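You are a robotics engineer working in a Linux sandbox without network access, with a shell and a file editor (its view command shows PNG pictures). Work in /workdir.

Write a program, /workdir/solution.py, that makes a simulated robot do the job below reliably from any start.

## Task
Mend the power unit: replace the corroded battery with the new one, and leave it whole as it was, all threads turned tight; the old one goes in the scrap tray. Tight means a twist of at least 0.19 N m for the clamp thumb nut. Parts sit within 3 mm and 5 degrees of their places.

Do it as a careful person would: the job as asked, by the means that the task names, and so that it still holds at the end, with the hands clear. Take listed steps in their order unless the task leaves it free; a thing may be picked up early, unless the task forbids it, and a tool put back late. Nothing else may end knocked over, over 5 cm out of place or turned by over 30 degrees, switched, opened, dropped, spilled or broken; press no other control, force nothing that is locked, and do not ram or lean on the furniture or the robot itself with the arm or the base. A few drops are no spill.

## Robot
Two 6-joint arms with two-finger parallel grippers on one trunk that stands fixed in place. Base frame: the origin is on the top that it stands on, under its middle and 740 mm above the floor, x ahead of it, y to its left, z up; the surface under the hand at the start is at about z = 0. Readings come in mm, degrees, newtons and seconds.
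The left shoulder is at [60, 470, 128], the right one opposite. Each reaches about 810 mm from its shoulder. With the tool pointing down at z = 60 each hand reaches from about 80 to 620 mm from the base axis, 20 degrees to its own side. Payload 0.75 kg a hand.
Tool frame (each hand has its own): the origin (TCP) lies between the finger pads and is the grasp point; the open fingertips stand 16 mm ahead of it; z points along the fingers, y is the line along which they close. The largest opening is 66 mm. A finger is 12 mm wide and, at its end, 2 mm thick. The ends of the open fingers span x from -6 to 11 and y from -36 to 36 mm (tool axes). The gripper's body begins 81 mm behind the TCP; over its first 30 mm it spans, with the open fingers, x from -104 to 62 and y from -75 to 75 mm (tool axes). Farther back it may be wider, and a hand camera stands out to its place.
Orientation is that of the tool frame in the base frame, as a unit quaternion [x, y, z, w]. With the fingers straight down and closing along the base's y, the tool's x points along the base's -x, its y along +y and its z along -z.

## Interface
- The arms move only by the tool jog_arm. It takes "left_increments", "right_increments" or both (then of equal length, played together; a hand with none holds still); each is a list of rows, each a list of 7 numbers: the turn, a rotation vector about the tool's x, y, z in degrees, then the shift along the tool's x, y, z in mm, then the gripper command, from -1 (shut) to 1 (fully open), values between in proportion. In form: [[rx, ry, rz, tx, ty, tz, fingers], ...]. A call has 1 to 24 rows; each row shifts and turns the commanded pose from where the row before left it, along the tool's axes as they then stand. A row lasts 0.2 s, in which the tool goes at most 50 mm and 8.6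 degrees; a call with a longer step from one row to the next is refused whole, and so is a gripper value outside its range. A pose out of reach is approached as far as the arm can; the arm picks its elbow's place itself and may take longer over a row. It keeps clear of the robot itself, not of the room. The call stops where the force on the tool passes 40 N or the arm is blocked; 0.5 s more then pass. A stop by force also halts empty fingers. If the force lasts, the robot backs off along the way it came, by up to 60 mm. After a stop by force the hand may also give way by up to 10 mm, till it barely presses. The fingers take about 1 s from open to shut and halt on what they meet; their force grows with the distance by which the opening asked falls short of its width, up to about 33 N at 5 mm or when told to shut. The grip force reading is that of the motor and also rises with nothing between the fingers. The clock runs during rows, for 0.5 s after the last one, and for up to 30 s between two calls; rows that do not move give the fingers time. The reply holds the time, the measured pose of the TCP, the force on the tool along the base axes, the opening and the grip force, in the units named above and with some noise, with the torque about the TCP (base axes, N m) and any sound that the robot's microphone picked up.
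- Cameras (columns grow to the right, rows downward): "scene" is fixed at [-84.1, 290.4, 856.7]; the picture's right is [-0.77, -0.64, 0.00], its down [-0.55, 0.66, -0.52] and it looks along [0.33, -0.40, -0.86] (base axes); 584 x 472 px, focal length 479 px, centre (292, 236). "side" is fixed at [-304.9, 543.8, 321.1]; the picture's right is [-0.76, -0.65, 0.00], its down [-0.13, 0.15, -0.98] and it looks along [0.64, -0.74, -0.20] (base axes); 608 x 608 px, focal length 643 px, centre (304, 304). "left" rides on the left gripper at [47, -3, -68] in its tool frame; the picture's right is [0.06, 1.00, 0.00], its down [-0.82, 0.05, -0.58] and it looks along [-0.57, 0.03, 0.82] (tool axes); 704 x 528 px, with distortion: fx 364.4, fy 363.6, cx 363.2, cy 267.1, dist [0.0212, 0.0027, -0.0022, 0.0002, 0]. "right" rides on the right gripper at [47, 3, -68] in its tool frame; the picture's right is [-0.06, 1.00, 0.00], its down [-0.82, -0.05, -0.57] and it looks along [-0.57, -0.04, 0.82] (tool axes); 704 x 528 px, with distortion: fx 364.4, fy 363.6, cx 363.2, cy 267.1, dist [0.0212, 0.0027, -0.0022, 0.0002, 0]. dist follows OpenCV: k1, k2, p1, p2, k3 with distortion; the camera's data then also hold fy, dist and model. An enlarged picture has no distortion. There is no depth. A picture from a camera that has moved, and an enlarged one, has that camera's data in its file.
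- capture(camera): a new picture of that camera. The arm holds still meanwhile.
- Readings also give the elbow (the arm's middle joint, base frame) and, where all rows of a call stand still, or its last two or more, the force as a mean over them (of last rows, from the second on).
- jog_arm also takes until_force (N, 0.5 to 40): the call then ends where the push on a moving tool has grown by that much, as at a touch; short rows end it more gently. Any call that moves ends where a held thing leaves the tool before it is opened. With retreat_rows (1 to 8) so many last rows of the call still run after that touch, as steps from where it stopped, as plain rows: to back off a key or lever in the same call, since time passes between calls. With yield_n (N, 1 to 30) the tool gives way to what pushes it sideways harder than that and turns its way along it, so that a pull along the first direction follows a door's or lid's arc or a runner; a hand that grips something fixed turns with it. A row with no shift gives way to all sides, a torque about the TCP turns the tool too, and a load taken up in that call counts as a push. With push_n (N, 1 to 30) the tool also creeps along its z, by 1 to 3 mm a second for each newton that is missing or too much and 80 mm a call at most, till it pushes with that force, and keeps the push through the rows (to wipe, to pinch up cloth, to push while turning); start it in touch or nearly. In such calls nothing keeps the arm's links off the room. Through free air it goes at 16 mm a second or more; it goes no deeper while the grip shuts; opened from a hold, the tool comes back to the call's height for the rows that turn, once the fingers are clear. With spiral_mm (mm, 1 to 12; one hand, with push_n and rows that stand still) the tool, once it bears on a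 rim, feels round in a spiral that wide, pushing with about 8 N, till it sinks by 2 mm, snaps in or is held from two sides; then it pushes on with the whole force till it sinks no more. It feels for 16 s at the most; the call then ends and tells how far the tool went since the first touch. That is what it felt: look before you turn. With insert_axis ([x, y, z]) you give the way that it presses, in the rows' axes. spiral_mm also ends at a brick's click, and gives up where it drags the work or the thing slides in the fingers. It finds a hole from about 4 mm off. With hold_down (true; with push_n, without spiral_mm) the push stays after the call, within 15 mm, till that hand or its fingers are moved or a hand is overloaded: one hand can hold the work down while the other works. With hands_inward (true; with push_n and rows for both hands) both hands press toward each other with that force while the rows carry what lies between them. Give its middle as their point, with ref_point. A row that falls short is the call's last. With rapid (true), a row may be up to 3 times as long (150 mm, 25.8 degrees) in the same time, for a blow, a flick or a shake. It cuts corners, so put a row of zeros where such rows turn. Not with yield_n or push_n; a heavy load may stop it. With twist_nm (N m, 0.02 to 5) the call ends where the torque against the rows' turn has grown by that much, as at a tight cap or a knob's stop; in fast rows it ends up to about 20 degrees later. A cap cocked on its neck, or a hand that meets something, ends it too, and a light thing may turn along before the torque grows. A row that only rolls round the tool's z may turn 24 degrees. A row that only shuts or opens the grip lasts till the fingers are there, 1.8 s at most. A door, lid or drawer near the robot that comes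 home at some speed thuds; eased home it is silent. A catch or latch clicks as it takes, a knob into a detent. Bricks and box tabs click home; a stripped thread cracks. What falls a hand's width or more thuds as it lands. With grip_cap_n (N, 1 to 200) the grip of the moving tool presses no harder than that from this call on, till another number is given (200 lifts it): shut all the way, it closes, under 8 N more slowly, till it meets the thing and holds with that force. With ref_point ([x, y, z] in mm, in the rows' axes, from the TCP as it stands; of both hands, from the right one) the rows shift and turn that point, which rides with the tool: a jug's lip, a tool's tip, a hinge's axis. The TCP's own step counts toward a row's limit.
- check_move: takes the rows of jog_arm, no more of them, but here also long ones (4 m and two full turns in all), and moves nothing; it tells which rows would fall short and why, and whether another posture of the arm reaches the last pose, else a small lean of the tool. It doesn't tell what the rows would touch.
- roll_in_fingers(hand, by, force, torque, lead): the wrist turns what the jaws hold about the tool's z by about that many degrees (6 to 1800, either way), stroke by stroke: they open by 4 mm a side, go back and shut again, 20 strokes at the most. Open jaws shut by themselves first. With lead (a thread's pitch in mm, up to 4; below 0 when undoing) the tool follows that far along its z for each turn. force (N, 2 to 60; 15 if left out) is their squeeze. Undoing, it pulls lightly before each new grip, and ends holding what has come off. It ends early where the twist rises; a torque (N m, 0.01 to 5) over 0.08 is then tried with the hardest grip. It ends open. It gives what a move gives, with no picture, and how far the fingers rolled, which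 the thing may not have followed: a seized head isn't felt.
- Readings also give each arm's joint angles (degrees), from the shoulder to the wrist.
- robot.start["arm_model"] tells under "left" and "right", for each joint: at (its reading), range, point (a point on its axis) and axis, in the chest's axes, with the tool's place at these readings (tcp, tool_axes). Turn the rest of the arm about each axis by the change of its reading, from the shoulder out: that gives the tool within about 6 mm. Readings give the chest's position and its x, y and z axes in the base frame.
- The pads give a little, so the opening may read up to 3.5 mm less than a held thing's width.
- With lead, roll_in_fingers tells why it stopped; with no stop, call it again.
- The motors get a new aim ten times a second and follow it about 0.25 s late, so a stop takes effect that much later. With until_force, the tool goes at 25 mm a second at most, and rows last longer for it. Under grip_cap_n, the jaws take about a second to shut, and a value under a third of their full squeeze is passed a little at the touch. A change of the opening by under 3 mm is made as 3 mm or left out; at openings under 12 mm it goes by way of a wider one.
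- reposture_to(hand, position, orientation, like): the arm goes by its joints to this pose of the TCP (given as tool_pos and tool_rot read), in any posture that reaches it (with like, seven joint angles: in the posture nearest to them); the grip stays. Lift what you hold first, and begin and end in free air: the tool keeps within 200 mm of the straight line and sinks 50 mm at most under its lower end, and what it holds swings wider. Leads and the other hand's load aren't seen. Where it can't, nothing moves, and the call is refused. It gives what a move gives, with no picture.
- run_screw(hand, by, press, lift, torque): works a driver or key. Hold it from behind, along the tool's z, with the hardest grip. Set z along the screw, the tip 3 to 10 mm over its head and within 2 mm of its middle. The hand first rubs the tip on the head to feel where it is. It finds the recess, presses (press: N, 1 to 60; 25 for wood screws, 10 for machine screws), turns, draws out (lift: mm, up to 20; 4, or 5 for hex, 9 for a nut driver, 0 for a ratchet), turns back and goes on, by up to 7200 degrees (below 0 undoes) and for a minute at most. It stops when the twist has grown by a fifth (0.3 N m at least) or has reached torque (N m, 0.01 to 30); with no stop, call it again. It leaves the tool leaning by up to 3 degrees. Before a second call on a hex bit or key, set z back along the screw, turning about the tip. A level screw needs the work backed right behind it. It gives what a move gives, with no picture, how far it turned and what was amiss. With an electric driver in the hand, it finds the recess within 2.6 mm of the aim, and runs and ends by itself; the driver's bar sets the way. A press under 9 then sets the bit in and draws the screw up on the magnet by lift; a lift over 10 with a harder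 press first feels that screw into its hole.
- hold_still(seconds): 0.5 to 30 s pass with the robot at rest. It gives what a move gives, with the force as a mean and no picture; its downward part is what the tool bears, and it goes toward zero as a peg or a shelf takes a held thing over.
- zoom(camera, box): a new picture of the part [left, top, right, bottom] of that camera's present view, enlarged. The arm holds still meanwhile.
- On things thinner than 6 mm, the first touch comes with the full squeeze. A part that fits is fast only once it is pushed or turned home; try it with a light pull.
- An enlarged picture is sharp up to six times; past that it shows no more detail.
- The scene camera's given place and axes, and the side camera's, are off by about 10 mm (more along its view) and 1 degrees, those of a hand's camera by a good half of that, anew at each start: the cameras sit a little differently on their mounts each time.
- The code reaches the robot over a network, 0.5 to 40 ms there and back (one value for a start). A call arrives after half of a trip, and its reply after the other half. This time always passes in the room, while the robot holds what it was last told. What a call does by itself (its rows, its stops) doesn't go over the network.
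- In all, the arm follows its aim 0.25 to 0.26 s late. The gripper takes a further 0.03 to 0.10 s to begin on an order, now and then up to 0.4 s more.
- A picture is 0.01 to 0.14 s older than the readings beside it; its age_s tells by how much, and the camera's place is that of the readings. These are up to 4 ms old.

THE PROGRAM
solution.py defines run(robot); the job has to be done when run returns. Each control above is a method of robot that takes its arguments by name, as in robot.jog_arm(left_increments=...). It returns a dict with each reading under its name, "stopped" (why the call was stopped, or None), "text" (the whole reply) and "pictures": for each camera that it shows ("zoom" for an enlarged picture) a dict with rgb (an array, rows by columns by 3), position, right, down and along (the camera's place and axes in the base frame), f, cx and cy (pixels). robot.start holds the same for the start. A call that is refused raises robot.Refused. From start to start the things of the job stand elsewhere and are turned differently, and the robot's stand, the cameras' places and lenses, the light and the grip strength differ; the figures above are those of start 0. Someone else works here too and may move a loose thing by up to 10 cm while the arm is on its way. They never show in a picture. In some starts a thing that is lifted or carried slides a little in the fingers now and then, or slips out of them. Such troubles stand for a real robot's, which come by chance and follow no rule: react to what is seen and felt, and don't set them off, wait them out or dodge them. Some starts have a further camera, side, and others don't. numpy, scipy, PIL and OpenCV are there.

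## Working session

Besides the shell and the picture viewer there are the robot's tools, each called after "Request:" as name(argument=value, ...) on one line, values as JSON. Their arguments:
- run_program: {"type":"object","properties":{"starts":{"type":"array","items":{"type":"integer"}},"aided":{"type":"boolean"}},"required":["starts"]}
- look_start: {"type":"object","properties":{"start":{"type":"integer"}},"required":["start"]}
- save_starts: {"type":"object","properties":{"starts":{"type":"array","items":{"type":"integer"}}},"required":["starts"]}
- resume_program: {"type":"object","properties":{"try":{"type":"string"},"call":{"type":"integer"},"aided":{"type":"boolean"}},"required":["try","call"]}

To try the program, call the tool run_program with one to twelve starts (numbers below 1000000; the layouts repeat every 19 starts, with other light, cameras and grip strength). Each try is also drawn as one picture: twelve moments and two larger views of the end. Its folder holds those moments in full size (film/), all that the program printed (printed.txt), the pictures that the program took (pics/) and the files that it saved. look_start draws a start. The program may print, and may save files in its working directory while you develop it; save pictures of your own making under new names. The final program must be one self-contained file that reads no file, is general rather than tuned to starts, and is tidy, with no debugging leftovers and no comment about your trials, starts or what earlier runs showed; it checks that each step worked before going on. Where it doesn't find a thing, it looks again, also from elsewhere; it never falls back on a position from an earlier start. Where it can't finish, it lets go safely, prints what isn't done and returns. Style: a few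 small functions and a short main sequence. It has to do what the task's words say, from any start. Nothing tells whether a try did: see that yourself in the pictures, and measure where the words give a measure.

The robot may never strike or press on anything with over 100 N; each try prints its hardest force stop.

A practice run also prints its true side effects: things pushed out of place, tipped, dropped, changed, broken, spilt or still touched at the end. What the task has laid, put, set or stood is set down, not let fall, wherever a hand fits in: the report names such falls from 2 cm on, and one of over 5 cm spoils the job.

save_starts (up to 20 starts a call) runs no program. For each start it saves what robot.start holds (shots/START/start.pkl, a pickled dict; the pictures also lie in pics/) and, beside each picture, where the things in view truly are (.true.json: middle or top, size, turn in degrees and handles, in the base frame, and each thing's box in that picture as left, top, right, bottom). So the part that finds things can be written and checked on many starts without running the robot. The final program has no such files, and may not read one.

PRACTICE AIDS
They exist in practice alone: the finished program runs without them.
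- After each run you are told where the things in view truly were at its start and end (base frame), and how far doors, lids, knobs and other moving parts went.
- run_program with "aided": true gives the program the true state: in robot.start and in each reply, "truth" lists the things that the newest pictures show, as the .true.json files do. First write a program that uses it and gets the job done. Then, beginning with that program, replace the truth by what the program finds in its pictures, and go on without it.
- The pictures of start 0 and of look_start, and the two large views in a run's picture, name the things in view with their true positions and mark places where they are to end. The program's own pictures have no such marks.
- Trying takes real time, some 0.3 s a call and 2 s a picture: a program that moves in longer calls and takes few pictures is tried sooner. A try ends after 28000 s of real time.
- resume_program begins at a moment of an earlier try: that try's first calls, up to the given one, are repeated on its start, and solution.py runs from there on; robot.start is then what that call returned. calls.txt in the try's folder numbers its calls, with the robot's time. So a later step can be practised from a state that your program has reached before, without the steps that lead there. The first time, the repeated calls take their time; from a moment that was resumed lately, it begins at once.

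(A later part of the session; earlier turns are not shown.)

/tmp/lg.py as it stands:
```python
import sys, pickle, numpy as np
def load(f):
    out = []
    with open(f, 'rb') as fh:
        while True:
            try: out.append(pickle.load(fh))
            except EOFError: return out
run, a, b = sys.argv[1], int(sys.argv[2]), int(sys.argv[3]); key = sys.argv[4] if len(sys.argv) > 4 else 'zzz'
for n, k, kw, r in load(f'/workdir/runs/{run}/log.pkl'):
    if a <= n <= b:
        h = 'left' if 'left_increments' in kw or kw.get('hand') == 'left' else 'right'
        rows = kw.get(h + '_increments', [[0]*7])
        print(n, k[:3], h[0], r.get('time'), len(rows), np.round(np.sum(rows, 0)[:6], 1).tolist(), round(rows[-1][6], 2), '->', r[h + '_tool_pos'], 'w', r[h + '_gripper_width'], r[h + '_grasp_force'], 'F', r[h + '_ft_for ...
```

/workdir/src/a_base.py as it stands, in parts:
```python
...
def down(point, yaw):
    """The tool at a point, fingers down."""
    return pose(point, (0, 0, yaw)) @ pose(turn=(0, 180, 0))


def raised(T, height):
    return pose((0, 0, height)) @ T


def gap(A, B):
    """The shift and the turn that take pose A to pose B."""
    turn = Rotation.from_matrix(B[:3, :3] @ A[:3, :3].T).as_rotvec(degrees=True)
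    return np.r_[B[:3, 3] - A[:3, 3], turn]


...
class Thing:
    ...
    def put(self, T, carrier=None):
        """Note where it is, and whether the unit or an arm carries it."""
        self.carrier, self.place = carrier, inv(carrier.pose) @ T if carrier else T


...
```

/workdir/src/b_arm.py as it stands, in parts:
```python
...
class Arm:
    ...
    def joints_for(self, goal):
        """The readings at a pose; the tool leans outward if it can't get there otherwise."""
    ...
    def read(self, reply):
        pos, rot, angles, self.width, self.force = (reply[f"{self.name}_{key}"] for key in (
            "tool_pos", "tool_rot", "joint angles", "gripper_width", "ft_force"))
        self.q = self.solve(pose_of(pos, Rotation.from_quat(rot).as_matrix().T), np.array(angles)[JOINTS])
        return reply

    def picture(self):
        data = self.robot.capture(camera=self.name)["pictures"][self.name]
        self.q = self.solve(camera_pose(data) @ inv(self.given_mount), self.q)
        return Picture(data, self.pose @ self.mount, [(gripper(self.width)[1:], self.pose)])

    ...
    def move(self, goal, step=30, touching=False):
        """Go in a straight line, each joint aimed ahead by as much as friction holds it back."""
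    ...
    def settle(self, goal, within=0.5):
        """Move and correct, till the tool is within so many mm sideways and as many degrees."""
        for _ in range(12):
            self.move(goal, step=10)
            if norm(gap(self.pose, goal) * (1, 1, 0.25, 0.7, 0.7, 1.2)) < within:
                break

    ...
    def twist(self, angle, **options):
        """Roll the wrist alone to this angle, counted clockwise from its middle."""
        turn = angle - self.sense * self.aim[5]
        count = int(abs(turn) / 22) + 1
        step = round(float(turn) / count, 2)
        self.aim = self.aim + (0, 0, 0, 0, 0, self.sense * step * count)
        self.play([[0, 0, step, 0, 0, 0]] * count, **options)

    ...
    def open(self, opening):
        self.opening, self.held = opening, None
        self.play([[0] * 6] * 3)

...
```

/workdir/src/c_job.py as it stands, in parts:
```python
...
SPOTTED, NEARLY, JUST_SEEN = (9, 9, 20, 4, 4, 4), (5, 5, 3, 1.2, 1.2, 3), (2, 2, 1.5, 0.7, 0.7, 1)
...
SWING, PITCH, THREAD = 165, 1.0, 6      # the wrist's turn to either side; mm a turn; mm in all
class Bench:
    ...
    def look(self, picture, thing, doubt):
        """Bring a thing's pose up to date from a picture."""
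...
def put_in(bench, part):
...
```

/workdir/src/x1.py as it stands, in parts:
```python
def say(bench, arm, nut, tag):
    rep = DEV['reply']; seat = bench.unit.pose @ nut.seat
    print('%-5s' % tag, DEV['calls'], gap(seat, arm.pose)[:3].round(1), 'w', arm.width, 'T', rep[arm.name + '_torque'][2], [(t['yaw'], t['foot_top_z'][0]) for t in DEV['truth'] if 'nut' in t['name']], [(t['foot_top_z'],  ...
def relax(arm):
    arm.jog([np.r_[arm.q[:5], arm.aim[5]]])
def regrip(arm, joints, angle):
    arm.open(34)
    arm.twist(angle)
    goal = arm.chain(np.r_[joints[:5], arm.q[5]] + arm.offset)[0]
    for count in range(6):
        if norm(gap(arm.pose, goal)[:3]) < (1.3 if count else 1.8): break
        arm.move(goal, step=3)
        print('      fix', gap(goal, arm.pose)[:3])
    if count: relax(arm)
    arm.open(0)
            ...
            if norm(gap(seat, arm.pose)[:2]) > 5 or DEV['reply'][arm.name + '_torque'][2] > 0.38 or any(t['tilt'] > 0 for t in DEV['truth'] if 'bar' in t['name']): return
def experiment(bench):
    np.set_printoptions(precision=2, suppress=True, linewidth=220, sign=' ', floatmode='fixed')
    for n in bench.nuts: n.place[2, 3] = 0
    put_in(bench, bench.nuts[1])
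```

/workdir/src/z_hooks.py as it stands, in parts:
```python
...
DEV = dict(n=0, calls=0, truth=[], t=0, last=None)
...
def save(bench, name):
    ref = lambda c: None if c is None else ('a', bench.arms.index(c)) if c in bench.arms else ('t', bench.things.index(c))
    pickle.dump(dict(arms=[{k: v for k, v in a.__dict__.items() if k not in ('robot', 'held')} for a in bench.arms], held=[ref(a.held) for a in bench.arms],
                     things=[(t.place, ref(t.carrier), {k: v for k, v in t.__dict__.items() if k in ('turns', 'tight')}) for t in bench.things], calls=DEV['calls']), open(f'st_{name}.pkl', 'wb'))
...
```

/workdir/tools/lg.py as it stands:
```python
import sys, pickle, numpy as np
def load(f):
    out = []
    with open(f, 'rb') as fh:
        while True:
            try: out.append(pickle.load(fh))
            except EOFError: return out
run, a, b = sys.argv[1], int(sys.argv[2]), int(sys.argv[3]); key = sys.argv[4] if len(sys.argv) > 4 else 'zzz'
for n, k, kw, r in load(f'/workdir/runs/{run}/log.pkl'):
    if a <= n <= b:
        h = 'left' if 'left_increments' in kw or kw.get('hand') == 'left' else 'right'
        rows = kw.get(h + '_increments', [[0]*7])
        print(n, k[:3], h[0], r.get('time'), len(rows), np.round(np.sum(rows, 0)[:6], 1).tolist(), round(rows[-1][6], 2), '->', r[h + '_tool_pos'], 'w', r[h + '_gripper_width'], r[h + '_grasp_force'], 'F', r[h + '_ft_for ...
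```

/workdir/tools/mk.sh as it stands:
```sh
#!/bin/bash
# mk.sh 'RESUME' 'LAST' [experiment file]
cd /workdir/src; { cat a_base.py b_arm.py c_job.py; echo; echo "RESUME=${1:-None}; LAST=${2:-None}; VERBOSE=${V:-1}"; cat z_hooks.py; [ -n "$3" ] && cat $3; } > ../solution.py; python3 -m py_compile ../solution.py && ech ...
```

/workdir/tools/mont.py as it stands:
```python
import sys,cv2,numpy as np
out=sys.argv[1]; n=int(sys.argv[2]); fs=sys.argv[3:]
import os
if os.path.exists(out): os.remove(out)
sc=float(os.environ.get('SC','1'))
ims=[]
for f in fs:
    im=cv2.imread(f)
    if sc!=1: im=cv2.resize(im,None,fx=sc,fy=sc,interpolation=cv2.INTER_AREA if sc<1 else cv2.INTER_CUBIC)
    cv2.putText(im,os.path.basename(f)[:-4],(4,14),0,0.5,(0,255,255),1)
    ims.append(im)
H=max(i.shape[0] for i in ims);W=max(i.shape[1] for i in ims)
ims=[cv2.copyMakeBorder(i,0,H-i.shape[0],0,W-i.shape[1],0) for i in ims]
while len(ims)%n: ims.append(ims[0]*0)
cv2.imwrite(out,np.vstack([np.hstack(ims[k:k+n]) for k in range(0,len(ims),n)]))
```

Request:
resume_program(try="024_start0", call=237, aided=true)

```text
start 0: the program ran to its end; ended at 510 s after 104 calls; force stops 0; side effects: pu nut0 is still touched; picture: runs/045_start0/film.png
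truly, at the start (base frame, mm): new battery middle [218.0, 176.0, 28.0], turned 94.0 degrees; battery clamp bar middle [213.0, -80.0, 64.0], turned -90.0 degrees; clamp thumb nut middle [213.0, -12.0, 75.0], turned -90.0 degrees; clamp thumb nut middle [213.0, -148.0, 75.0], turned -90.0 degrees; battery connector middle [242.0, -80.0, 72.0], turned -90.0 degrees; corroded battery middle [213.0, -80.0, 35.0], turned -90.0 degrees; scrap tray top [251.0, -340.0, 4.0], turned -90.0 degrees; lock power unit middle [241.0, -50.0, 39.0], turned -90.0 degrees; leaflet middle [501.0, -3.0, 133.0], turned -98.0 degrees; scrap tray middle [251.0, -340.0, 15.0], turned -90.0 degrees
truly, at the end (base frame, mm): new battery middle [122.0, -67.0, 28.0], turned -90.0 degrees; battery clamp bar middle [211.0, -80.0, 64.0], turned -90.0 degrees; clamp thumb nut middle [212.0, -11.0, 75.0], turned -126.0 degrees; clamp thumb nut middle [143.0, -246.0, 6.0], turned -124.0 degrees; battery connector middle [131.0, -173.0, 13.0], turned -89.0 degrees; corroded battery middle [211.0, -79.0, 35.0], turned -91.0 degrees; scrap tray top [251.0, -340.0, 4.0], turned -90.0 degrees; lock power unit middle [240.0, -49.0, 39.0], turned -91.0 degrees; scrap tray middle [251.0, -340.0, 15.0], turned -90.0 degrees; leaflet middle [501.0, -3.0, 133.0], turned -98.0 degrees
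.0], 0)]
stroke 299 [-1.90  2.70 20.00] w 22.9 T 0.03 [(-58.0, 73.0), (-124.0, 0.0)] [([59.0, 69.0], 0)]
      fix [-1.52  0.50 -0.61]
      fix [-1.30  0.68 -3.34]
      fix [ 0.18  0.70 -2.50]
      fix [ 1.17  0.95 -1.42]
      fix [ 1.11  0.07 -0.05]
shut  308 [-0.10 -0.10 21.70] w 22.9 T 0.0 [(-58.0, 73.0), (-124.0, 0.0)] [([59.0, 69.0], 0)]
stroke 309 [ 0.40 -0.10 21.00] w 22.9 T 0.02 [(-24.0, 72.0), (-124.0, 0.0)] [([59.0, 69.0], 0)]
shut  312 [-0.10 -0.60 21.70] w 22.9 T -0.04 [(-23.0, 72.0), (-124.0, 0.0)] [([59.0, 69.0], 0)]
stroke 313 [ 0.80 -0.60 21.30] w 22.9 T 0.03 [(11.0, 71.0), (-124.0, 0.0)] [([59.0, 69.0], 0)]
shut  316 [-0.30 -0.70 22.10] w 23.3 T -0.03 [(12.0, 71.0), (-124.0, 0.0)] [([59.0, 69.0], 0)]
stroke 317 [ 0.50 -0.70 21.10] w 22.9 T 0.01 [(46.0, 70.0), (-124.0, 0.0)] [([59.0, 69.0], 0)]
      fix [ 0.18 -1.54  2.22]
      fix [-0.48 -0.08  0.45]
shut  323 [-0.30  0.10 21.10] w 23.7 T -0.02 [(46.0, 70.0), (-124.0, 0.0)] [([59.0, 69.0], 0)]
stroke 324 [ 0.30 -0.40 20.50] w 22.9 T 0.02 [(83.0, 70.0), (-124.0, 0.0)] [([59.0, 69.0], 0)]
shut  327 [-0.30  1.00 21.60] w 23.7 T 0.01 [(83.0, 70.0), (-124.0, 0.0)] [([59.0, 69.0], 0)]
-135  328 [-0.30  1.00 21.40] w 23.7 T 0.04 [(53.0, 69.0), (-124.0, 0.0)] [([59.0, 69.0], 0)]
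-120  329 [-0.30  1.00 21.40] w 23.7 T 0.03 [(39.0, 69.0), (-124.0, 0.0)] [([59.0, 69.0], 0)]
-105  330 [-0.30  1.00 21.40] w 23.7 T 0.06 [(23.0, 69.0), (-124.0, 0.0)] [([59.0, 69.0], 0)]
-90   331 [-0.30  1.00 21.40] w 23.7 T 0.06 [(9.0, 69.0), (-124.0, 0.0)] [([59.0, 69.0], 0)]
-75   332 [-0.20  1.00 21.30] w 23.7 T 0.01 [(-7.0, 69.0), (-124.0, 0.0)] [([59.0, 69.0], 0)]
-60   333 [-0.20  1.00 21.30] w 23.7 T 0.04 [(-21.0, 69.0), (-124.0, 0.0)] [([59.0, 69.0], 0)]
-45   334 [-0.20  0.90 21.20] w 23.7 T 0.03 [(-36.0, 69.0), (-124.0, 0.0)] [([59.0, 69.0], 0)]
-30   335 [-0.30  0.90 21.20] w 23.7 T 0.04 [(-51.0, 69.0), (-124.0, 0.0)] [([59.0, 69.0], 0)]
-15   336 [-0.30  0.90 21.10] w 23.7 T 0.06 [(-66.0, 69.0), (-124.0, 0.0)] [([59.0, 69.0], 0)]
0     337 [-0.30  0.90 21.10] w 23.7 T 0.04 [(-81.0, 69.0), (-124.0, 0.0)] [([59.0, 69.0], 0)]
15    338 [-0.30  1.00 21.00] w 23.7 T 0.03 [(-96.0, 69.0), (-124.0, 0.0)] [([59.0, 69.0], 0)]
30    339 [-0.20  1.10 21.00] w 22.9 T 0.03 [(-107.0, 69.0), (-124.0, 0.0)] [([59.0, 69.0], 0)]
45    340 [-0.10  1.30 21.10] w 22.9 T 0.23 [(-116.0, 69.0), (-124.0, 0.0)] [([59.0, 69.0], 0)]
60    341 [  0.10   1.70  21.20] w 22.9 T 0.46 [(-126.0, 69.0), (-124.0, 0.0)] [([59.0, 69.0], 0)]
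```

```bash
cd /workdir; cat runs/045_start0/printed.txt | grep -v "dip \[" | cut -c1-160 | sed -n '/dipped/,$p' | head -32
```

```text
dipped True [ 0.31  0.13  6.59  0.09 -0.04  0.05]
   back [  0.28   0.13  26.77] [-1.5, 4.1, 2.8]
   forth [  0.09   0.11  25.87] [0.2, 2.8, 2.3]
      pull 2 [-0.00  0.01 -0.01] [0.4, -1.9, 0.4]
      pull 4 [-0.10 -0.00  0.00] [1.7, -5.9, -11.3]
first 289 [  0.10   0.20  25.90] w 22.9 T 0.02 [(-94.0, 74.0), (-124.0, 0.0)] [([59.0, 69.0], 0)]
      fix [ 0.85 -0.75  2.15]
      fix [ 0.85 -0.64  1.92]
      fix [ 0.66 -0.65  1.72]
      fix [-0.02  0.52  0.17]
shut  298 [  0.20   2.40  20.90] w 22.9 T -0.03 [(-92.0, 74.0), (-124.0, 0.0)] [([59.0, 69.0], 0)]
stroke 299 [-1.90  2.70 20.00] w 22.9 T 0.03 [(-58.0, 73.0), (-124.0, 0.0)] [([59.0, 69.0], 0)]
      fix [-1.52  0.50 -0.61]
      fix [-1.30  0.68 -3.34]
      fix [ 0.18  0.70 -2.50]
      fix [ 1.17  0.95 -1.42]
      fix [ 1.11  0.07 -0.05]
shut  308 [-0.10 -0.10 21.70] w 22.9 T 0.0 [(-58.0, 73.0), (-124.0, 0.0)] [([59.0, 69.0], 0)]
stroke 309 [ 0.40 -0.10 21.00] w 22.9 T 0.02 [(-24.0, 72.0), (-124.0, 0.0)] [([59.0, 69.0], 0)]
shut  312 [-0.10 -0.60 21.70] w 22.9 T -0.04 [(-23.0, 72.0), (-124.0, 0.0)] [([59.0, 69.0], 0)]
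stroke 313 [ 0.80 -0.60 21.30] w 22.9 T 0.03 [(11.0, 71.0), (-124.0, 0.0)] [([59.0, 69.0], 0)]
shut  316 [-0.30 -0.70 22.10] w 23.3 T -0.03 [(12.0, 71.0), (-124.0, 0.0)] [([59.0, 69.0], 0)]
stroke 317 [ 0.50 -0.70 21.10] w 22.9 T 0.01 [(46.0, 70.0), (-124.0, 0.0)] [([59.0, 69.0], 0)]
      fix [ 0.18 -1.54  2.22]
      fix [-0.48 -0.08  0.45]
shut  323 [-0.30  0.10 21.10] w 23.7 T -0.02 [(46.0, 70.0), (-124.0, 0.0)] [([59.0, 69.0], 0)]
stroke 324 [ 0.30 -0.40 20.50] w 22.9 T 0.02 [(83.0, 70.0), (-124.0, 0.0)] [([59.0, 69.0], 0)]
shut  327 [-0.30  1.00 21.60] w 23.7 T 0.01 [(83.0, 70.0), (-124.0, 0.0)] [([59.0, 69.0], 0)]
-135  328 [-0.30  1.00 21.40] w 23.7 T 0.04 [(53.0, 69.0), (-124.0, 0.0)] [([59.0, 69.0], 0)]
-120  329 [-0.30  1.00 21.40] w 23.7 T 0.03 [(39.0, 69.0), (-124.0, 0.0)] [([59.0, 69.0], 0)]
-105  330 [-0.30  1.00 21.40] w 23.7 T 0.06 [(23.0, 69.0), (-124.0, 0.0)] [([59.0, 69.0], 0)]
-90   331 [-0.30  1.00 21.40] w 23.7 T 0.06 [(9.0, 69.0), (-124.0, 0.0)] [([59.0, 69.0], 0)]
```

```bash
cd /workdir; python3 - <<'EOF'
s = open('src/x1.py').read()
a = s.index("    put_in(bench, bench.nuts[1])")
s = s[:a] + "    put_in(bench, bench.bar); save(bench, 'NUT1')\n    put_in(bench, bench.nuts[1])\n"
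open('src/x1.py', 'w').write(s)
EOF
tools/mk.sh '("024_start0","old")' None x1.py
```

```text
built
```

Request:
resume_program(try="024_start0", call=265, aided=true)

```text
start 0: the program ran to its end; ended at 652 s after 201 calls; force stops 0; side effects: pu nut0 is still touched; picture: runs/046_start0/film.png
truly, at the start (base frame, mm): new battery middle [218.0, 176.0, 28.0], turned 94.0 degrees; battery clamp bar middle [213.0, -80.0, 64.0], turned -90.0 degrees; clamp thumb nut middle [213.0, -12.0, 75.0], turned -90.0 degrees; clamp thumb nut middle [213.0, -148.0, 75.0], turned -90.0 degrees; battery connector middle [242.0, -80.0, 72.0], turned -90.0 degrees; corroded battery middle [213.0, -80.0, 35.0], turned -90.0 degrees; scrap tray top [251.0, -340.0, 4.0], turned -90.0 degrees; lock power unit middle [241.0, -50.0, 39.0], turned -90.0 degrees; leaflet middle [501.0, -3.0, 133.0], turned -98.0 degrees; scrap tray middle [251.0, -340.0, 15.0], turned -90.0 degrees
truly, at the end (base frame, mm): new battery middle [122.0, -67.0, 28.0], turned -90.0 degrees; battery clamp bar middle [211.0, -78.0, 64.0], turned -91.0 degrees; clamp thumb nut middle [212.0, -10.0, 75.0], turned -124.0 degrees; clamp thumb nut middle [143.0, -246.0, 6.0], turned -124.0 degrees; battery connector middle [131.0, -173.0, 13.0], turned -89.0 degrees; corroded battery middle [212.0, -78.0, 35.0], turned -91.0 degrees; scrap tray top [251.0, -340.0, 4.0], turned -90.0 degrees; lock power unit middle [240.0, -49.0, 39.0], turned -91.0 degrees; scrap tray middle [251.0, -340.0, 15.0], turned -90.0 degrees; leaflet middle [501.0, -3.0, 133.0], turned -98.0 degrees
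, 70.0), (-124.0, 0.0)] [([59.0, 69.0], 0)]
      fix [ 0.41  0.52 -0.55]
shut  440 [-0.00  1.80 20.30] w 23.3 T 0.0 [(-131.0, 70.0), (-124.0, 0.0)] [([59.0, 69.0], 0)]
-135  441 [  0.50   1.70  20.30] w 23.3 T 0.02 [(-160.0, 70.0), (-124.0, 0.0)] [([59.0, 69.0], 0)]
-120  442 [  1.10   1.40  20.50] w 23.3 T 0.02 [(-175.0, 70.0), (-124.0, 0.0)] [([59.0, 69.0], 0)]
-105  443 [  1.20   1.20  20.50] w 23.3 T 0.03 [(171.0, 70.0), (-124.0, 0.0)] [([59.0, 69.0], 0)]
-90   444 [  1.30   1.00  20.60] w 23.3 T 0.07 [(156.0, 70.0), (-124.0, 0.0)] [([59.0, 69.0], 0)]
-75   445 [  1.10   0.80  20.60] w 23.3 T 0.08 [(141.0, 70.0), (-124.0, 0.0)] [([59.0, 69.0], 0)]
-60   446 [  1.10   0.60  20.50] w 23.3 T 0.07 [(126.0, 70.0), (-124.0, 0.0)] [([59.0, 69.0], 0)]
-45   447 [  0.90   0.40  20.50] w 23.3 T 0.02 [(112.0, 70.0), (-124.0, 0.0)] [([59.0, 69.0], 0)]
-30   448 [  0.70   0.30  20.50] w 23.3 T 0.02 [(97.0, 70.0), (-124.0, 0.0)] [([59.0, 69.0], 0)]
-15   449 [  0.40   0.80  20.40] w 22.9 T 0.04 [(84.0, 70.0), (-124.0, 0.0)] [([59.0, 69.0], 0)]
0     450 [  0.40   0.70  20.30] w 22.9 T 0.02 [(70.0, 69.0), (-124.0, 0.0)] [([59.0, 69.0], 0)]
15    451 [  0.30   0.70  20.30] w 22.9 T 0.07 [(55.0, 69.0), (-124.0, 0.0)] [([59.0, 69.0], 0)]
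30    452 [  0.20   0.70  20.30] w 22.9 T 0.05 [(40.0, 69.0), (-124.0, 0.0)] [([59.0, 69.0], 0)]
45    453 [  0.10   0.70  20.30] w 22.9 T 0.05 [(25.0, 69.0), (-124.0, 0.0)] [([59.0, 69.0], 0)]
60    454 [  0.00   0.70  20.40] w 22.9 T 0.04 [(11.0, 69.0), (-124.0, 0.0)] [([59.0, 69.0], 0)]
75    455 [-0.10  0.80 20.20] w 22.9 T 0.07 [(-4.0, 69.0), (-124.0, 0.0)] [([59.0, 69.0], 0)]
90    456 [-0.10  0.90 20.30] w 22.9 T 0.08 [(-19.0, 69.0), (-124.0, 0.0)] [([59.0, 69.0], 0)]
105   457 [-0.10  0.90 20.20] w 22.9 T 0.03 [(-34.0, 69.0), (-124.0, 0.0)] [([59.0, 69.0], 0)]
120   458 [-0.10  1.00 20.20] w 22.9 T 0.04 [(-49.0, 69.0), (-124.0, 0.0)] [([59.0, 69.0], 0)]
135   459 [-0.10  1.10 20.20] w 22.9 T 0.06 [(-64.0, 69.0), (-124.0, 0.0)] [([59.0, 69.0], 0)]
150   460 [-0.10  1.20 20.10] w 22.9 T 0.03 [(-79.0, 69.0), (-124.0, 0.0)] [([59.0, 69.0], 0)]
165   461 [  0.00   1.30  20.10] w 22.9 T 0.02 [(-94.0, 69.0), (-124.0, 0.0)] [([59.0, 69.0], 0)]
shut  464 [  0.30   1.20  22.10] w 23.3 T -0.06 [(-93.0, 69.0), (-124.0, 0.0)] [([59.0, 69.0], 0)]
-135  465 [  0.40   1.10  22.10] w 22.9 T 0.29 [(-116.0, 69.0), (-124.0, 0.0)] [([59.0, 69.0], 0)]
-120  466 [  0.20   0.80  22.00] w 23.3 T 0.51 [(-124.0, 69.0), (-124.0, 0.0)] [([59.0, 69.0], 0)]
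```

```bash
cd /workdir; cat runs/046_start0/printed.txt | grep -v "dip \[\|fix" | cut -c1-160 | sed -n '/dipped/,$p' | head -42
```

```text
dipped False [-0.95  0.06 13.33 -0.37  0.38  0.49]
   lower [-0.28  0.97 -0.85  0.73 -0.10  0.23] F [-3.9, -6.2, 23.4]
seated [-0.25  1.20 -0.84  0.73 -0.10  0.23]
  L007 #318 thumb nut q0.79 d [-1.25  1.50  0.00  0.00  0.00  0.00] at [137.99  48.80  -0.01   0.06  -0.21  89.26] [ 135   53    6]y145t0 [ 143 -246    6]y-124t
   settle left 4 [ 0.34  0.01 -0.60  0.12 -0.06  0.08]
  L008 #324 thumb nut q0.69 d [-1.25 -0.75  0.00  0.00  0.00  0.00] at [138.72  47.54  -0.01   0.06  -0.21  89.26] [ 135   53    6]y145t0 [ 143 -246    6]y-124t
   settle left 5 [ 0.20  0.05 -1.17 -0.10 -0.03 -0.01]
   closed left 22.9 [   0.00    0.00   19.11 -127.28 -127.28    0.00]
  L009 #337 thumb nut q0.32 d [ 1.75  1.00  0.00  0.00  0.00  0.00] at [136.54  51.60   8.61   0.80  -0.66  89.22] [ 133   56   14]y145t1 [ 143 -246    6]y-124t
  L010 #340 thumb nut q0.38 d [-0.50 -0.25  0.00 -0.00 -0.00  0.00] at [216.44 -15.67 108.57  -0.55   0.38  -0.08] [211 -14 114]y56t1 [ 143 -246    6]y-124t0
  L011 #340 power uni q0.77 d [ 1.00 -0.46  0.39 -0.27 -0.15  0.11] at [219.04 -82.75   0.37  -0.16   0.02  -0.38] [241 -50  39]y-90t0
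   settle left 5 [-0.08 -0.08 -0.54  0.17  0.02  0.03]
  L012 #346 power uni q0.77 d [-0.35  0.15 -0.04  0.03 -0.07  0.14] at [218.69 -82.61   0.33  -0.13  -0.05  -0.24] [241 -50  39]y-90t0
   settle left 6 [-0.18  0.16  1.06  0.00 -0.04 -0.00]
dipped True [-0.91  1.08  8.06  0.18  0.22  0.09]
   back [  0.77   2.03  27.14] [0.3, -2.8, 8.4]
   forth [  0.75   0.63  27.01] [-0.5, 2.6, -1.9]
      pull 2 [ 0.07 -0.15  3.40] [-1.3, 5.2, -0.9]
      pull 4 [-1.02 -0.52  3.87] [-0.6, 1.6, -0.6]
      pull 6 [-0.63 -0.68  4.96] [-1.9, 4.5, -0.4]
  L013 #370 thumb nut q0.32 d [-0.50 -0.25  0.00 -0.00  0.00 -0.00] at [217.22 -14.21 105.53  -0.17   0.04  -0.45] [211 -14 111]y55t0 [ 143 -246    6]y-124t0
  L014 #370 power uni q0.76 d [-0.27  1.30 -0.07  0.00  0.05  0.04] at [218.42 -81.30   0.25  -0.13   0.00  -0.20] [240 -50  39]y-90t0
   settle left 2 [ 0.05  0.08 -0.07  0.08 -0.04  0.10]
  L015 #373 power uni q0.77 d [-0.24 -0.45 -0.28 -0.01  0.01 -0.25] at [218.18 -81.75  -0.03  -0.14   0.01  -0.45] [240 -50  39]y-90t0
   settle left 10 [-0.05 -0.04 -0.54  0.16  0.07 -0.07]
dipped True [ 1.63  0.81  8.68  0.03 -0.01  0.59]
    #392 jog_arm  ['the left tool went since the first touch: [-2.7, -1.6, -2.3]']
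   back [  0.66   0.07  25.40] [-1.1, -6.9, 13.0]
   forth [  0.58   0.16  24.48] [-1.0, -7.2, 10.8]
      pull 2 [-0.01 -0.01  0.02] [-2.2, -2.0, 3.2]
      pull 4 [-0.11 -0.01  0.02] [-0.8, -8.0, -7.9]
      pull 6 [-0.34  0.50 -0.07] [-1.4, -5.9, -11.7]
first 398 [  0.40   0.70  24.40] w 22.9 T 0.03 [(-91.0, 74.0), (-124.0, 0.0)] [([59.0, 69.0], 0)]
shut  406 [  0.50   1.30  20.50] w 22.9 T -0.01 [(55.0, 74.0), (-124.0, 0.0)] [([59.0, 69.0], 0)]
stroke 407 [  0.10   1.30  20.10] w 22.9 T 0.01 [(87.0, 74.0), (-124.0, 0.0)] [([59.0, 69.0], 0)]
shut  415 [  0.30   1.60  20.00] w 23.3 T -0.02 [(87.0, 74.0), (-124.0, 0.0)] [([59.0, 69.0], 0)]
stroke 416 [  0.10   1.30  19.40] w 22.9 T 0.05 [(123.0, 73.0), (-124.0, 0.0)] [([59.0, 69.0], 0)]
shut  426 [  0.10   0.50  20.80] w 22.9 T -0.03 [(124.0, 73.0), (-124.0, 0.0)] [([59.0, 69.0], 0)]
stroke 427 [  0.30   0.50  20.50] w 22.9 T 0.02 [(158.0, 72.0), (-124.0, 0.0)] [([59.0, 69.0], 0)]
shut  430 [  0.20   0.20  21.90] w 23.3 T -0.04 [(158.0, 72.0), (-124.0, 0.0)] [([59.0, 69.0], 0)]
stroke 431 [  0.70   0.00  21.60] w 22.9 T -0.02 [(-167.0, 71.0), (-124.0, 0.0)] [([59.0, 69.0], 0)]
shut  434 [  0.00   0.10  22.60] w 23.3 T 0.03 [(-166.0, 71.0), (-124.0, 0.0)] [([59.0, 69.0], 0)]
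```

```bash
cd /workdir; ls runs/043_start0 | head -50; ls runs/024_start0 | head -80 | tr '\n' ' '; python3 tools/lg.py 024_start0 279 294 'corroded'; ls start0/pics pics dev | head -60
```

```text
L001.jpg
L001.pkl
L002.jpg
L002.pkl
L003.jpg
L003.pkl
L004.jpg
L004.pkl
L005.jpg
L005.pkl
L006.jpg
L006.pkl
L007.jpg
L007.pkl
L008.jpg
L008.pkl
L009.jpg
L009.pkl
L010.jpg
L010.pkl
L011.jpg
L011.pkl
L012.jpg
L012.pkl
L013.jpg
L013.pkl
L014.jpg
L014.pkl
L015.jpg
L015.pkl
L016.jpg
L016.pkl
L017.jpg
L017.pkl
L018.jpg
L018.pkl
calls.txt
film
film.png
log.pkl
pics
printed.txt
solution.py
st_BAR.pkl
st_NUT1.pkl
L001.jpg L001.pkl L002.jpg L002.pkl L003.jpg L003.pkl L004.jpg L004.pkl L005.jpg L005.pkl L006.jpg L006.pkl L007.jpg L007.pkl L008.jpg L008.pkl L009.jpg L009.pkl L010.jpg L010.pkl L011.jpg L011.pkl L012.jpg L012.pkl L013.jpg L013.pkl L014.jpg L014.pkl L015.jpg L015.pkl L016.jpg L016.pkl L017.jpg L017.pkl L018.jpg L018.pkl L019.jpg L019.pkl L020.jpg L020.pkl L021.jpg L021.pkl L022.jpg L022.pkl L023.jpg L023.pkl L024.jpg L024.pkl L025.jpg L025.pkl L026.jpg L026.pkl L027.jpg L027.pkl L028.jpg L028.pkl L029.jpg L029.pkl L030.jpg L030.pkl L031.jpg L031.pkl L032.jpg L032.pkl L033.jpg L033.pkl L034.jpg L034.pkl calls.txt film film.png log.pkl pics printed.txt solution.py st_BAR.pkl st_NEW.pkl st_NUT1.pkl st_bar.pkl st_end.pkl 279 jog r 419.2 1 [-0.0, -0.2, -0.2, -1.4, -0.2, -2.4] 0.91 -> [215.7, -93.0, 54.5] w 62.9 0.0 F [-1.8, -4.1, -0.3] T 0.02  [([213.0, -80.0, 35.0], 0)]
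280 jog r 419.9 1 [0.5, -1.5, 0.2, -1.9, 0.3, -13.3] 0.91 -> [215.5, -92.0, 55.8] w 62.9 0.1 F [-0.6, -0.3, -2.2] T -0.04  [([213.0, -80.0, 35.0], 0)]
281 jog r 421.4 3 [0.0, 0.0, 0.0, 0.0, 0.0, 0.0] -1.0 -> [215.6, -91.9, 56.0] w 42.5 33.5 F [0.4, 0.8, -0.3] T -0.03  [([212.0, -80.0, 35.0], 0)]
282 jog r 424.1 11 [-0.1, -0.0, -0.2, 0.3, 1.6, -16.4] -1.0 -> [215.4, -92.2, 62.1] w 42.5 32.8 F [1.3, 5.7, -10.8] T 0.03  [([212.0, -81.0, 41.0], 1)]
283 jog r 425.3 3 [-0.3, 0.8, -0.2, 0.4, 0.1, -0.1] -1.0 -> [214.8, -93.8, 66.1] w 42.5 33.1 F [-0.1, 0.0, -8.1] T -0.01  [([212.0, -83.0, 44.0], 2)]
285 jog r 426.8 4 [-0.2, -0.1, -1.1, 5.0, 8.3, -78.5] -1.0 -> [214.3, -93.6, 139.8] w 42.5 32.2 F [0.2, 0.8, -7.8] T -0.02  [([212.0, -83.0, 118.0], 2)]
286 jog r 429.1 9 [0.9, -4.8, -0.0, 244.8, -54.6, -1.0] -1.0 -> [250.6, -338.4, 148.9] w 42.5 33.2 F [3.2, 2.6, -5.1] T -0.02  [([254.0, -336.0, 128.0], 2)]
287 jog r 430.6 5 [-0.8, 2.7, 1.8, 7.6, -8.1, 87.9] -1.0 -> [247.6, -342.7, 70.1] w 42.5 33.1 F [0.6, -0.8, -3.4] T -0.02  [([250.0, -340.0, 49.0], 1)]
289 jog r 432.2 4 [-0.5, 0.6, 0.1, 1.2, -3.4, 11.9] -1.0 -> [249.6, -345.1, 56.0] w 42.5 32.2 F [-0.3, -0.3, -3.3] T 0.03  [([251.0, -343.0, 35.0], 1)]
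290 jog r 433.1 2 [0.0, 0.1, 0.2, -1.1, 0.6, 4.3] -1.0 -> [249.6, -345.1, 52.6] w 42.5 32.5 F [0.5, -1.1, 1.5] T 0.02  [([251.0, -342.0, 32.0], 1)]
291 jog r 434.0 2 [0.1, -0.3, 0.1, -1.3, -1.0, 1.0] -1.0 -> [250.0, -344.6, 52.5] w 42.5 32.6 F [-3.8, -3.5, 9.7] T -0.05  [([252.0, -342.0, 32.0], 0)]
292 jog r 434.7 1 [-0.1, 0.0, 0.3, 1.4, -0.2, -0.7] -1.0 -> [250.1, -344.6, 52.5] w 42.5 33.2 F [-3.7, -2.2, 7.1] T -0.01  [([252.0, -342.0, 32.0], 0)]
293 jog r 436.1 3 [0.0, 0.0, 0.0, 0.0, 0.0, 0.0] 0.79 -> [250.6, -344.0, 52.1] w 58.8 0.1 F [-0.8, -0.3, 1.7] T 0.0  [([252.0, -342.0, 32.0], 0)]
294 jog r 437.6 5 [1.3, -1.3, -0.5, -3.3, 2.5, -42.7] 0.79 -> [249.7, -344.0, 85.9] w 58.8 0.0 F [1.3, 0.1, -3.1] T -0.02  [([252.0, -342.0, 32.0], 0)]
dev:
__pycache__
arm0.py
ba.py
ba2.py
kin.py
model0.py
o.py
par.pkl
par2.pkl
par3.pkl
pm.py
vis0.py
x0.py

pics:

start0/pics:
000_left.json
000_left.png
000_right.json
000_right.png
000_scene.json
000_scene.png
000_side.json
000_side.png
```

```bash
cd /workdir; SC=0.9 python3 tools/mont.py /tmp/a.png 2 runs/024_start0/L013.jpg runs/024_start0/L014.jpg runs/043_start0/L011.jpg runs/043_start0/L017.jpg
```

```text
(no output)
```

View /tmp/a.png

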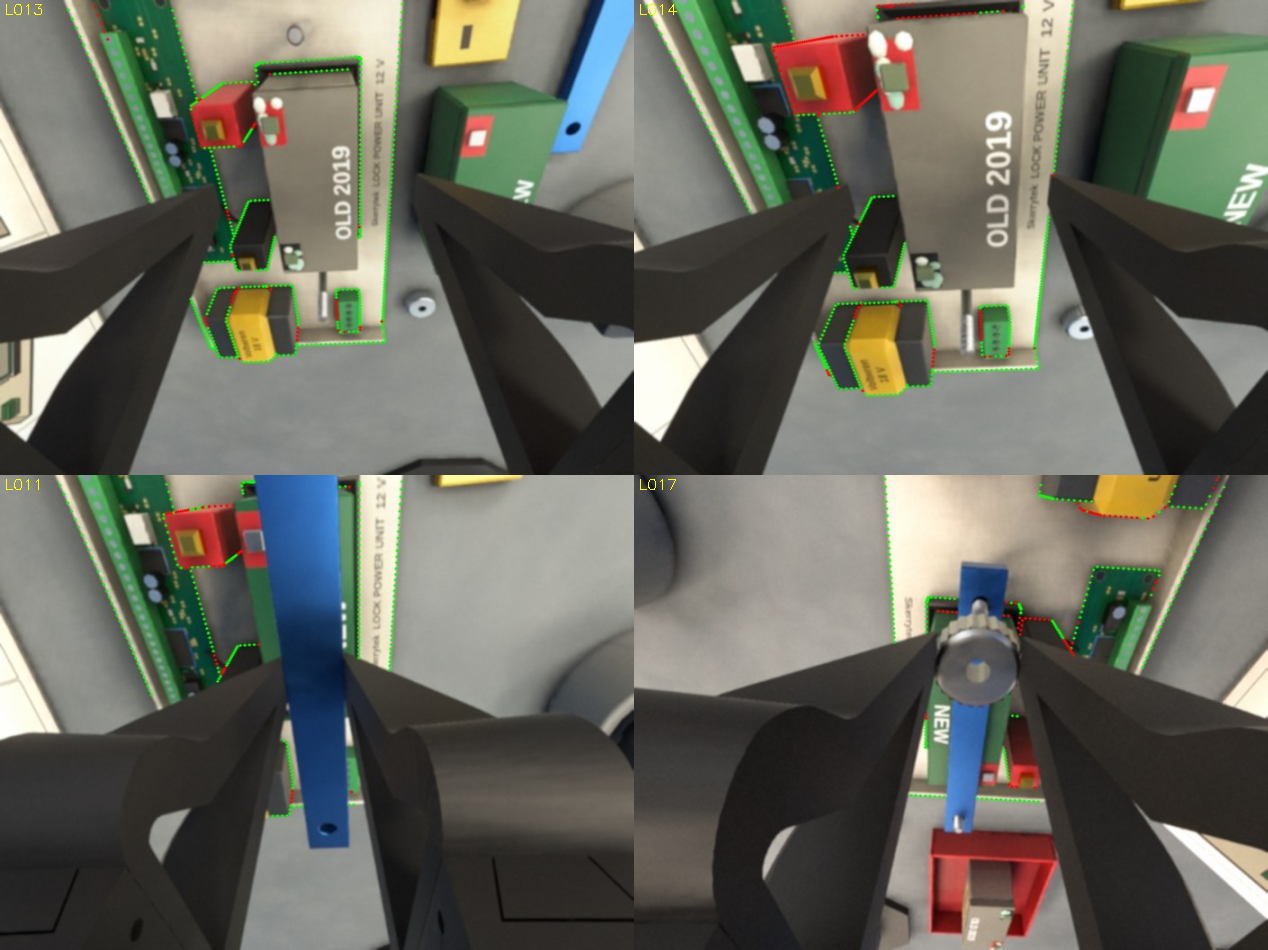

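```bash
cd /workdir; python3 - <<'EOF'
s = open('src/x1.py').read()
a = s.index("    put_in(bench, bench.bar)")
s = s[:a] + "    put_in(bench, bench.old); save(bench, 'BAR')\n" + s[a:]
s = s.replace("    arm.open(34)\n", "    arm.open(34)\n    if arm.width < 31: print('slow', arm.width); arm.open(34)\n")
open('src/x1.py', 'w').write(s)
EOF
tools/mk.sh '("024_start0","old")' None x1.py; python3 tools/lg.py 046_start0 396 407 nut
```

```text
built
396 jog l 555.1 1 [-0.4, 1.6, -0.1, 1.6, -0.2, -16.6] -1.0 -> [208.4, -20.6, 90.3] w 22.9 33.0 F [-0.8, -8.0, -7.9] T -0.04  [([212.0, -11.0, 80.0], 0), ([143.0, -246.0, 6.0], 0)]
397 jog l 555.8 1 [0.0, 0.0, 0.1, 0.1, 0.1, -2.0] -1.0 -> [208.2, -20.1, 90.2] w 22.9 33.3 F [-1.4, -5.9, -11.7] T 0.01  [([212.0, -11.0, 80.0], 0), ([143.0, -246.0, 6.0], 0)]
398 jog l 556.6 1 [0.4, -1.7, 1.3, -3.1, -0.1, 21.8] -1.0 -> [208.3, -20.0, 90.2] w 22.9 33.4 F [-1.8, -7.1, 12.6] T 0.03  [([212.0, -10.0, 80.0], 0), ([143.0, -246.0, 6.0], 0)]
399 jog l 557.4 1 [-0.4, 0.9, -0.1, 0.4, -0.2, -7.0] -1.0 -> [208.3, -20.0, 90.2] w 22.9 32.9 F [-0.4, -9.9, 5.2] T 0.04  [([212.0, -10.0, 80.0], 0), ([143.0, -246.0, 6.0], 0)]
400 jog l 558.7 3 [0.0, 0.0, 0.0, 0.0, 0.0, 0.0] 0.03 -> [211.2, -15.2, 85.8] w 34.0 0.9 F [0.8, -2.2, 2.2] T 0.02  [([212.0, -11.0, 80.0], 0), ([143.0, -246.0, 6.0], 0)]
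401 jog l 562.4 16 [0.0, 0.0, -330.1, 0.0, 0.0, 0.0] 0.03 -> [213.0, -13.6, 86.0] w 34.0 1.0 F [-1.8, 3.1, 0.0] T -0.08  [([212.0, -11.0, 80.0], 0), ([143.0, -246.0, 6.0], 0)]
402 jog l 563.5 3 [0.1, 0.4, 0.2, 1.9, 0.7, 1.1] 0.03 -> [213.0, -14.4, 85.8] w 34.0 1.1 F [-1.0, 2.0, -0.2] T -0.03  [([212.0, -11.0, 80.0], 0), ([143.0, -246.0, 6.0], 0)]
403 jog l 564.6 3 [0.0, 1.0, 1.2, 5.5, 4.8, -1.2] 0.03 -> [210.0, -20.9, 86.6] w 33.7 0.2 F [1.9, 0.5, 1.4] T 0.02  [([212.0, -11.0, 80.0], 0), ([143.0, -246.0, 6.0], 0)]
404 jog l 565.4 1 [-0.3, -0.5, 0.2, -1.0, 1.7, -0.4] 0.03 -> [208.6, -21.0, 86.5] w 33.7 0.0 F [1.2, -0.2, 0.5] T 0.0  [([212.0, -11.0, 80.0], 0), ([143.0, -246.0, 6.0], 0)]
405 jog l 566.1 1 [0.1, 0.0, -0.0, -0.6, -0.7, 0.1] 0.03 -> [208.4, -20.8, 86.2] w 33.7 0.0 F [1.6, -2.2, 1.7] T -0.01  [([212.0, -11.0, 80.0], 0), ([143.0, -246.0, 6.0], 0)]
406 jog l 567.6 3 [0.0, 0.0, 0.0, 0.0, 0.0, 0.0] -1.0 -> [208.4, -19.4, 86.3] w 22.9 33.2 F [-0.8, 2.8, 2.6] T -0.01  [([212.0, -11.0, 80.0], 0), ([143.0, -246.0, 6.0], 0)]
407 jog l 571.1 15 [0.0, 0.0, 329.7, 0.0, 0.0, 0.0] -1.0 -> [208.0, -19.4, 85.9] w 22.9 32.9 F [0.6, 3.1, -0.1] T 0.01  [([212.0, -11.0, 80.0], 0), ([143.0, -246.0, 6.0], 0)]
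```

Request:
resume_program(try="024_start0", call=265, aided=true)

```text
start 0: the program ran to its end; ended at 668 s after 212 calls; force stops 0; side effects: pu nut0 is still touched; picture: runs/047_start0/film.png
truly, at the start (base frame, mm): new battery middle [218.0, 176.0, 28.0], turned 94.0 degrees; battery clamp bar middle [213.0, -80.0, 64.0], turned -90.0 degrees; clamp thumb nut middle [213.0, -12.0, 75.0], turned -90.0 degrees; clamp thumb nut middle [213.0, -148.0, 75.0], turned -90.0 degrees; battery connector middle [242.0, -80.0, 72.0], turned -90.0 degrees; corroded battery middle [213.0, -80.0, 35.0], turned -90.0 degrees; scrap tray top [251.0, -340.0, 4.0], turned -90.0 degrees; lock power unit middle [241.0, -50.0, 39.0], turned -90.0 degrees; leaflet middle [501.0, -3.0, 133.0], turned -98.0 degrees; scrap tray middle [251.0, -340.0, 15.0], turned -90.0 degrees
truly, at the end (base frame, mm): new battery middle [122.0, -67.0, 28.0], turned -90.0 degrees; battery clamp bar middle [210.0, -74.0, 64.0], turned -92.0 degrees; clamp thumb nut middle [212.0, -6.0, 76.0], turned 153.0 degrees; clamp thumb nut middle [143.0, -246.0, 6.0], turned -124.0 degrees; battery connector middle [131.0, -173.0, 13.0], turned -89.0 degrees; corroded battery middle [210.0, -75.0, 35.0], turned -92.0 degrees; scrap tray top [251.0, -340.0, 4.0], turned -90.0 degrees; lock power unit middle [239.0, -45.0, 39.0], turned -92.0 degrees; scrap tray middle [251.0, -340.0, 15.0], turned -90.0 degrees; leaflet middle [501.0, -3.0, 133.0], turned -98.0 degrees
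   dip [218.96 -13.74  99.18] [-0.5, 1.7, -0.6]
      dip [218.87 -14.13  99.28] [0.8, -0.6, 0.9]
      dip [218.58 -14.25  99.09] [0.4, -0.7, 1.1]
      dip [218.80 -14.56  98.58] [0.3, -1.5, 0.4]
      dip [218.75 -13.59  94.14] [-0.7, 3.2, 0.1]
      dip [218.76 -13.60  93.84] [-0.4, 2.0, 0.1]
      dip [219.70 -14.36  92.92] [0.3, 1.3, 1.7]
      dip [219.48 -13.77  91.41] [-1.2, 4.0, 3.1]
      dip [219.48 -13.77  91.31] [0.7, 0.5, 8.6]
dipped True [ 0.45 -0.35  5.79  0.13  0.08  0.11]
    #438 jog_arm  ['the left tool went since the first touch: [-0.3, 0.3, -1.2]']
   back [-0.06  0.13 21.11] [0.2, -10.3, 13.5]
   forth [-0.10 -0.10 19.85] [-0.4, -9.4, 6.4]
      pull 2 [ 0.00 -0.00  0.00] [0.6, -11.0, 11.0]
      pull 4 [-0.21  0.19  0.10] [0.8, -10.7, -8.4]
      pull 6 [-0.39  1.38  0.05] [-0.9, -6.6, -15.3]
first 444 [-0.40  2.20 19.80] w 22.9 T 0.04 [(-92.0, 74.0), (-124.0, 0.0)] [([59.0, 69.0], 0)]
      fix [ 3.99  6.61 -5.73]
      fix [ 0.63  0.59 -1.27]
      fix [-0.34 -0.04 -1.26]
      fix [-0.13 -0.12 -1.19]
shut  453 [  0.20   2.40  19.90] w 22.9 T 0.02 [(66.0, 74.0), (-124.0, 0.0)] [([59.0, 69.0], 0)]
stroke 454 [  1.60   4.00  19.30] w 22.9 T 0.05 [(92.0, 74.0), (-124.0, 0.0)] [([59.0, 69.0], 0)]
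shut  457 [  0.10   2.10  20.10] w 22.9 T 0.0 [(92.0, 74.0), (-124.0, 0.0)] [([59.0, 69.0], 0)]
stroke 458 [  1.80   2.80  18.80] w 22.9 T 0.02 [(124.0, 73.0), (-124.0, 0.0)] [([59.0, 69.0], 0)]
shut  461 [  0.00   1.80  19.80] w 22.9 T 0.03 [(124.0, 73.0), (-124.0, 0.0)] [([59.0, 69.0], 0)]
stroke 462 [  1.60   2.40  18.80] w 22.9 T 0.05 [(157.0, 72.0), (-124.0, 0.0)] [([59.0, 69.0], 0)]
shut  465 [-0.30  1.60 21.30] w 22.9 T -0.03 [(156.0, 72.0), (-124.0, 0.0)] [([59.0, 69.0], 0)]
stroke 466 [  1.50   2.40  20.30] w 22.9 T 0.04 [(-168.0, 71.0), (-124.0, 0.0)] [([59.0, 69.0], 0)]
shut  469 [-0.40  2.10 21.10] w 22.9 T 0.03 [(-168.0, 71.0), (-124.0, 0.0)] [([59.0, 69.0], 0)]
stroke 470 [  1.30   2.60  19.80] w 22.9 T 0.02 [(-133.0, 70.0), (-124.0, 0.0)] [([59.0, 69.0], 0)]
shut  473 [-0.50  1.30 21.60] w 22.9 T 0.0 [(-133.0, 70.0), (-124.0, 0.0)] [([59.0, 69.0], 0)]
-135  474 [-2.20  1.70 21.60] w 22.9 T 0.06 [(-163.0, 70.0), (-124.0, 0.0)] [([59.0, 69.0], 0)]
-120  475 [-2.90  2.30 21.50] w 22.9 T 0.07 [(-178.0, 70.0), (-124.0, 0.0)] [([59.0, 69.0], 0)]
-105  476 [-3.70  2.80 21.60] w 22.9 T 0.08 [(168.0, 70.0), (-124.0, 0.0)] [([59.0, 69.0], 0)]
-90   477 [-4.20  4.10 21.20] w 22.9 T 0.09 [(153.0, 70.0), (-124.0, 0.0)] [([59.0, 69.0], 0)]
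```

```bash
cd /workdir; cat runs/047_start0/printed.txt | grep "dipped\|lower\|seated\|#.*jog\|slow" | cut -c1-200
```

```text
dipped False [ 0.04  0.02  6.69 -0.55  0.29 -0.02]
   lower [-0.21 -1.37  2.25 -0.28 -0.08  0.15] F [-5.8, -13.0, 21.7]
seated [-0.15 -1.60  2.25 -0.28 -0.08  0.15]
dipped False [-0.95  0.86 14.20 -0.65  0.39 -0.13]
   lower [-0.42  1.46 -0.76  0.09  0.05  0.34] F [-4.6, -5.6, 21.1]
seated [-0.44  1.49 -0.75  0.09  0.05  0.34]
dipped True [-0.54  1.75  8.04  0.30 -0.10  0.01]
dipped True [ 0.45 -0.35  5.79  0.13  0.08  0.11]
    #438 jog_arm  ['the left tool went since the first touch: [-0.3, 0.3, -1.2]']
```

```bash
cd /workdir; cp src/x1.py src/x2.py; python3 - <<'EOF'
s = open('src/x2.py').read()
a = s.index("def experiment")
s = s[:a] + '''
def experiment(bench):
    np.set_printoptions(precision=2, suppress=True, linewidth=220, sign=' ', floatmode='fixed')
    arm = bench.arms[1]; nut = bench.nuts[1]; arm.aim = arm.q.copy(); arm.opening = 0
    arm.aim[5] = -arm.sense * 90
    arm.open(46); relax(arm)
    bench.old.put(bench.unit.pose @ bench.old.seat, bench.unit); bench.bar.carrier, bench.bar.place = bench.unit, bench.bar.seat
    nut.carrier, nut.place = bench.unit, nut.seat
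    arm.move(raised(arm.pose, 25)); bench.look(arm.picture(), bench.unit, NEARLY)
    seat = bench.unit.pose @ nut.seat
    T = seat @ down((0, 0, 21), 90); joints = arm.joints_for(T); arm.settle(T)
    for k in range(2):
        regrip(arm, joints, -SWING); say(bench, arm, nut, 'shut')
        for a in range(-135, 166, 15):
            arm.twist(a); say(bench, arm, nut, '%.0f' % a)
            if norm(gap(seat, arm.pose)[:2]) > 5 or DEV['reply'][arm.name + '_torque'][2] > 0.38 or any(t['tilt'] > 0 for t in DEV['truth'] if 'bar' in t['name']): return
'''
s = s.replace("arm.open(34)", "arm.open(44)")
open('src/x2.py', 'w').write(s)
EOF
tools/mk.sh '("047_start0","NUT1")' None x2.py
```

```text
built
```

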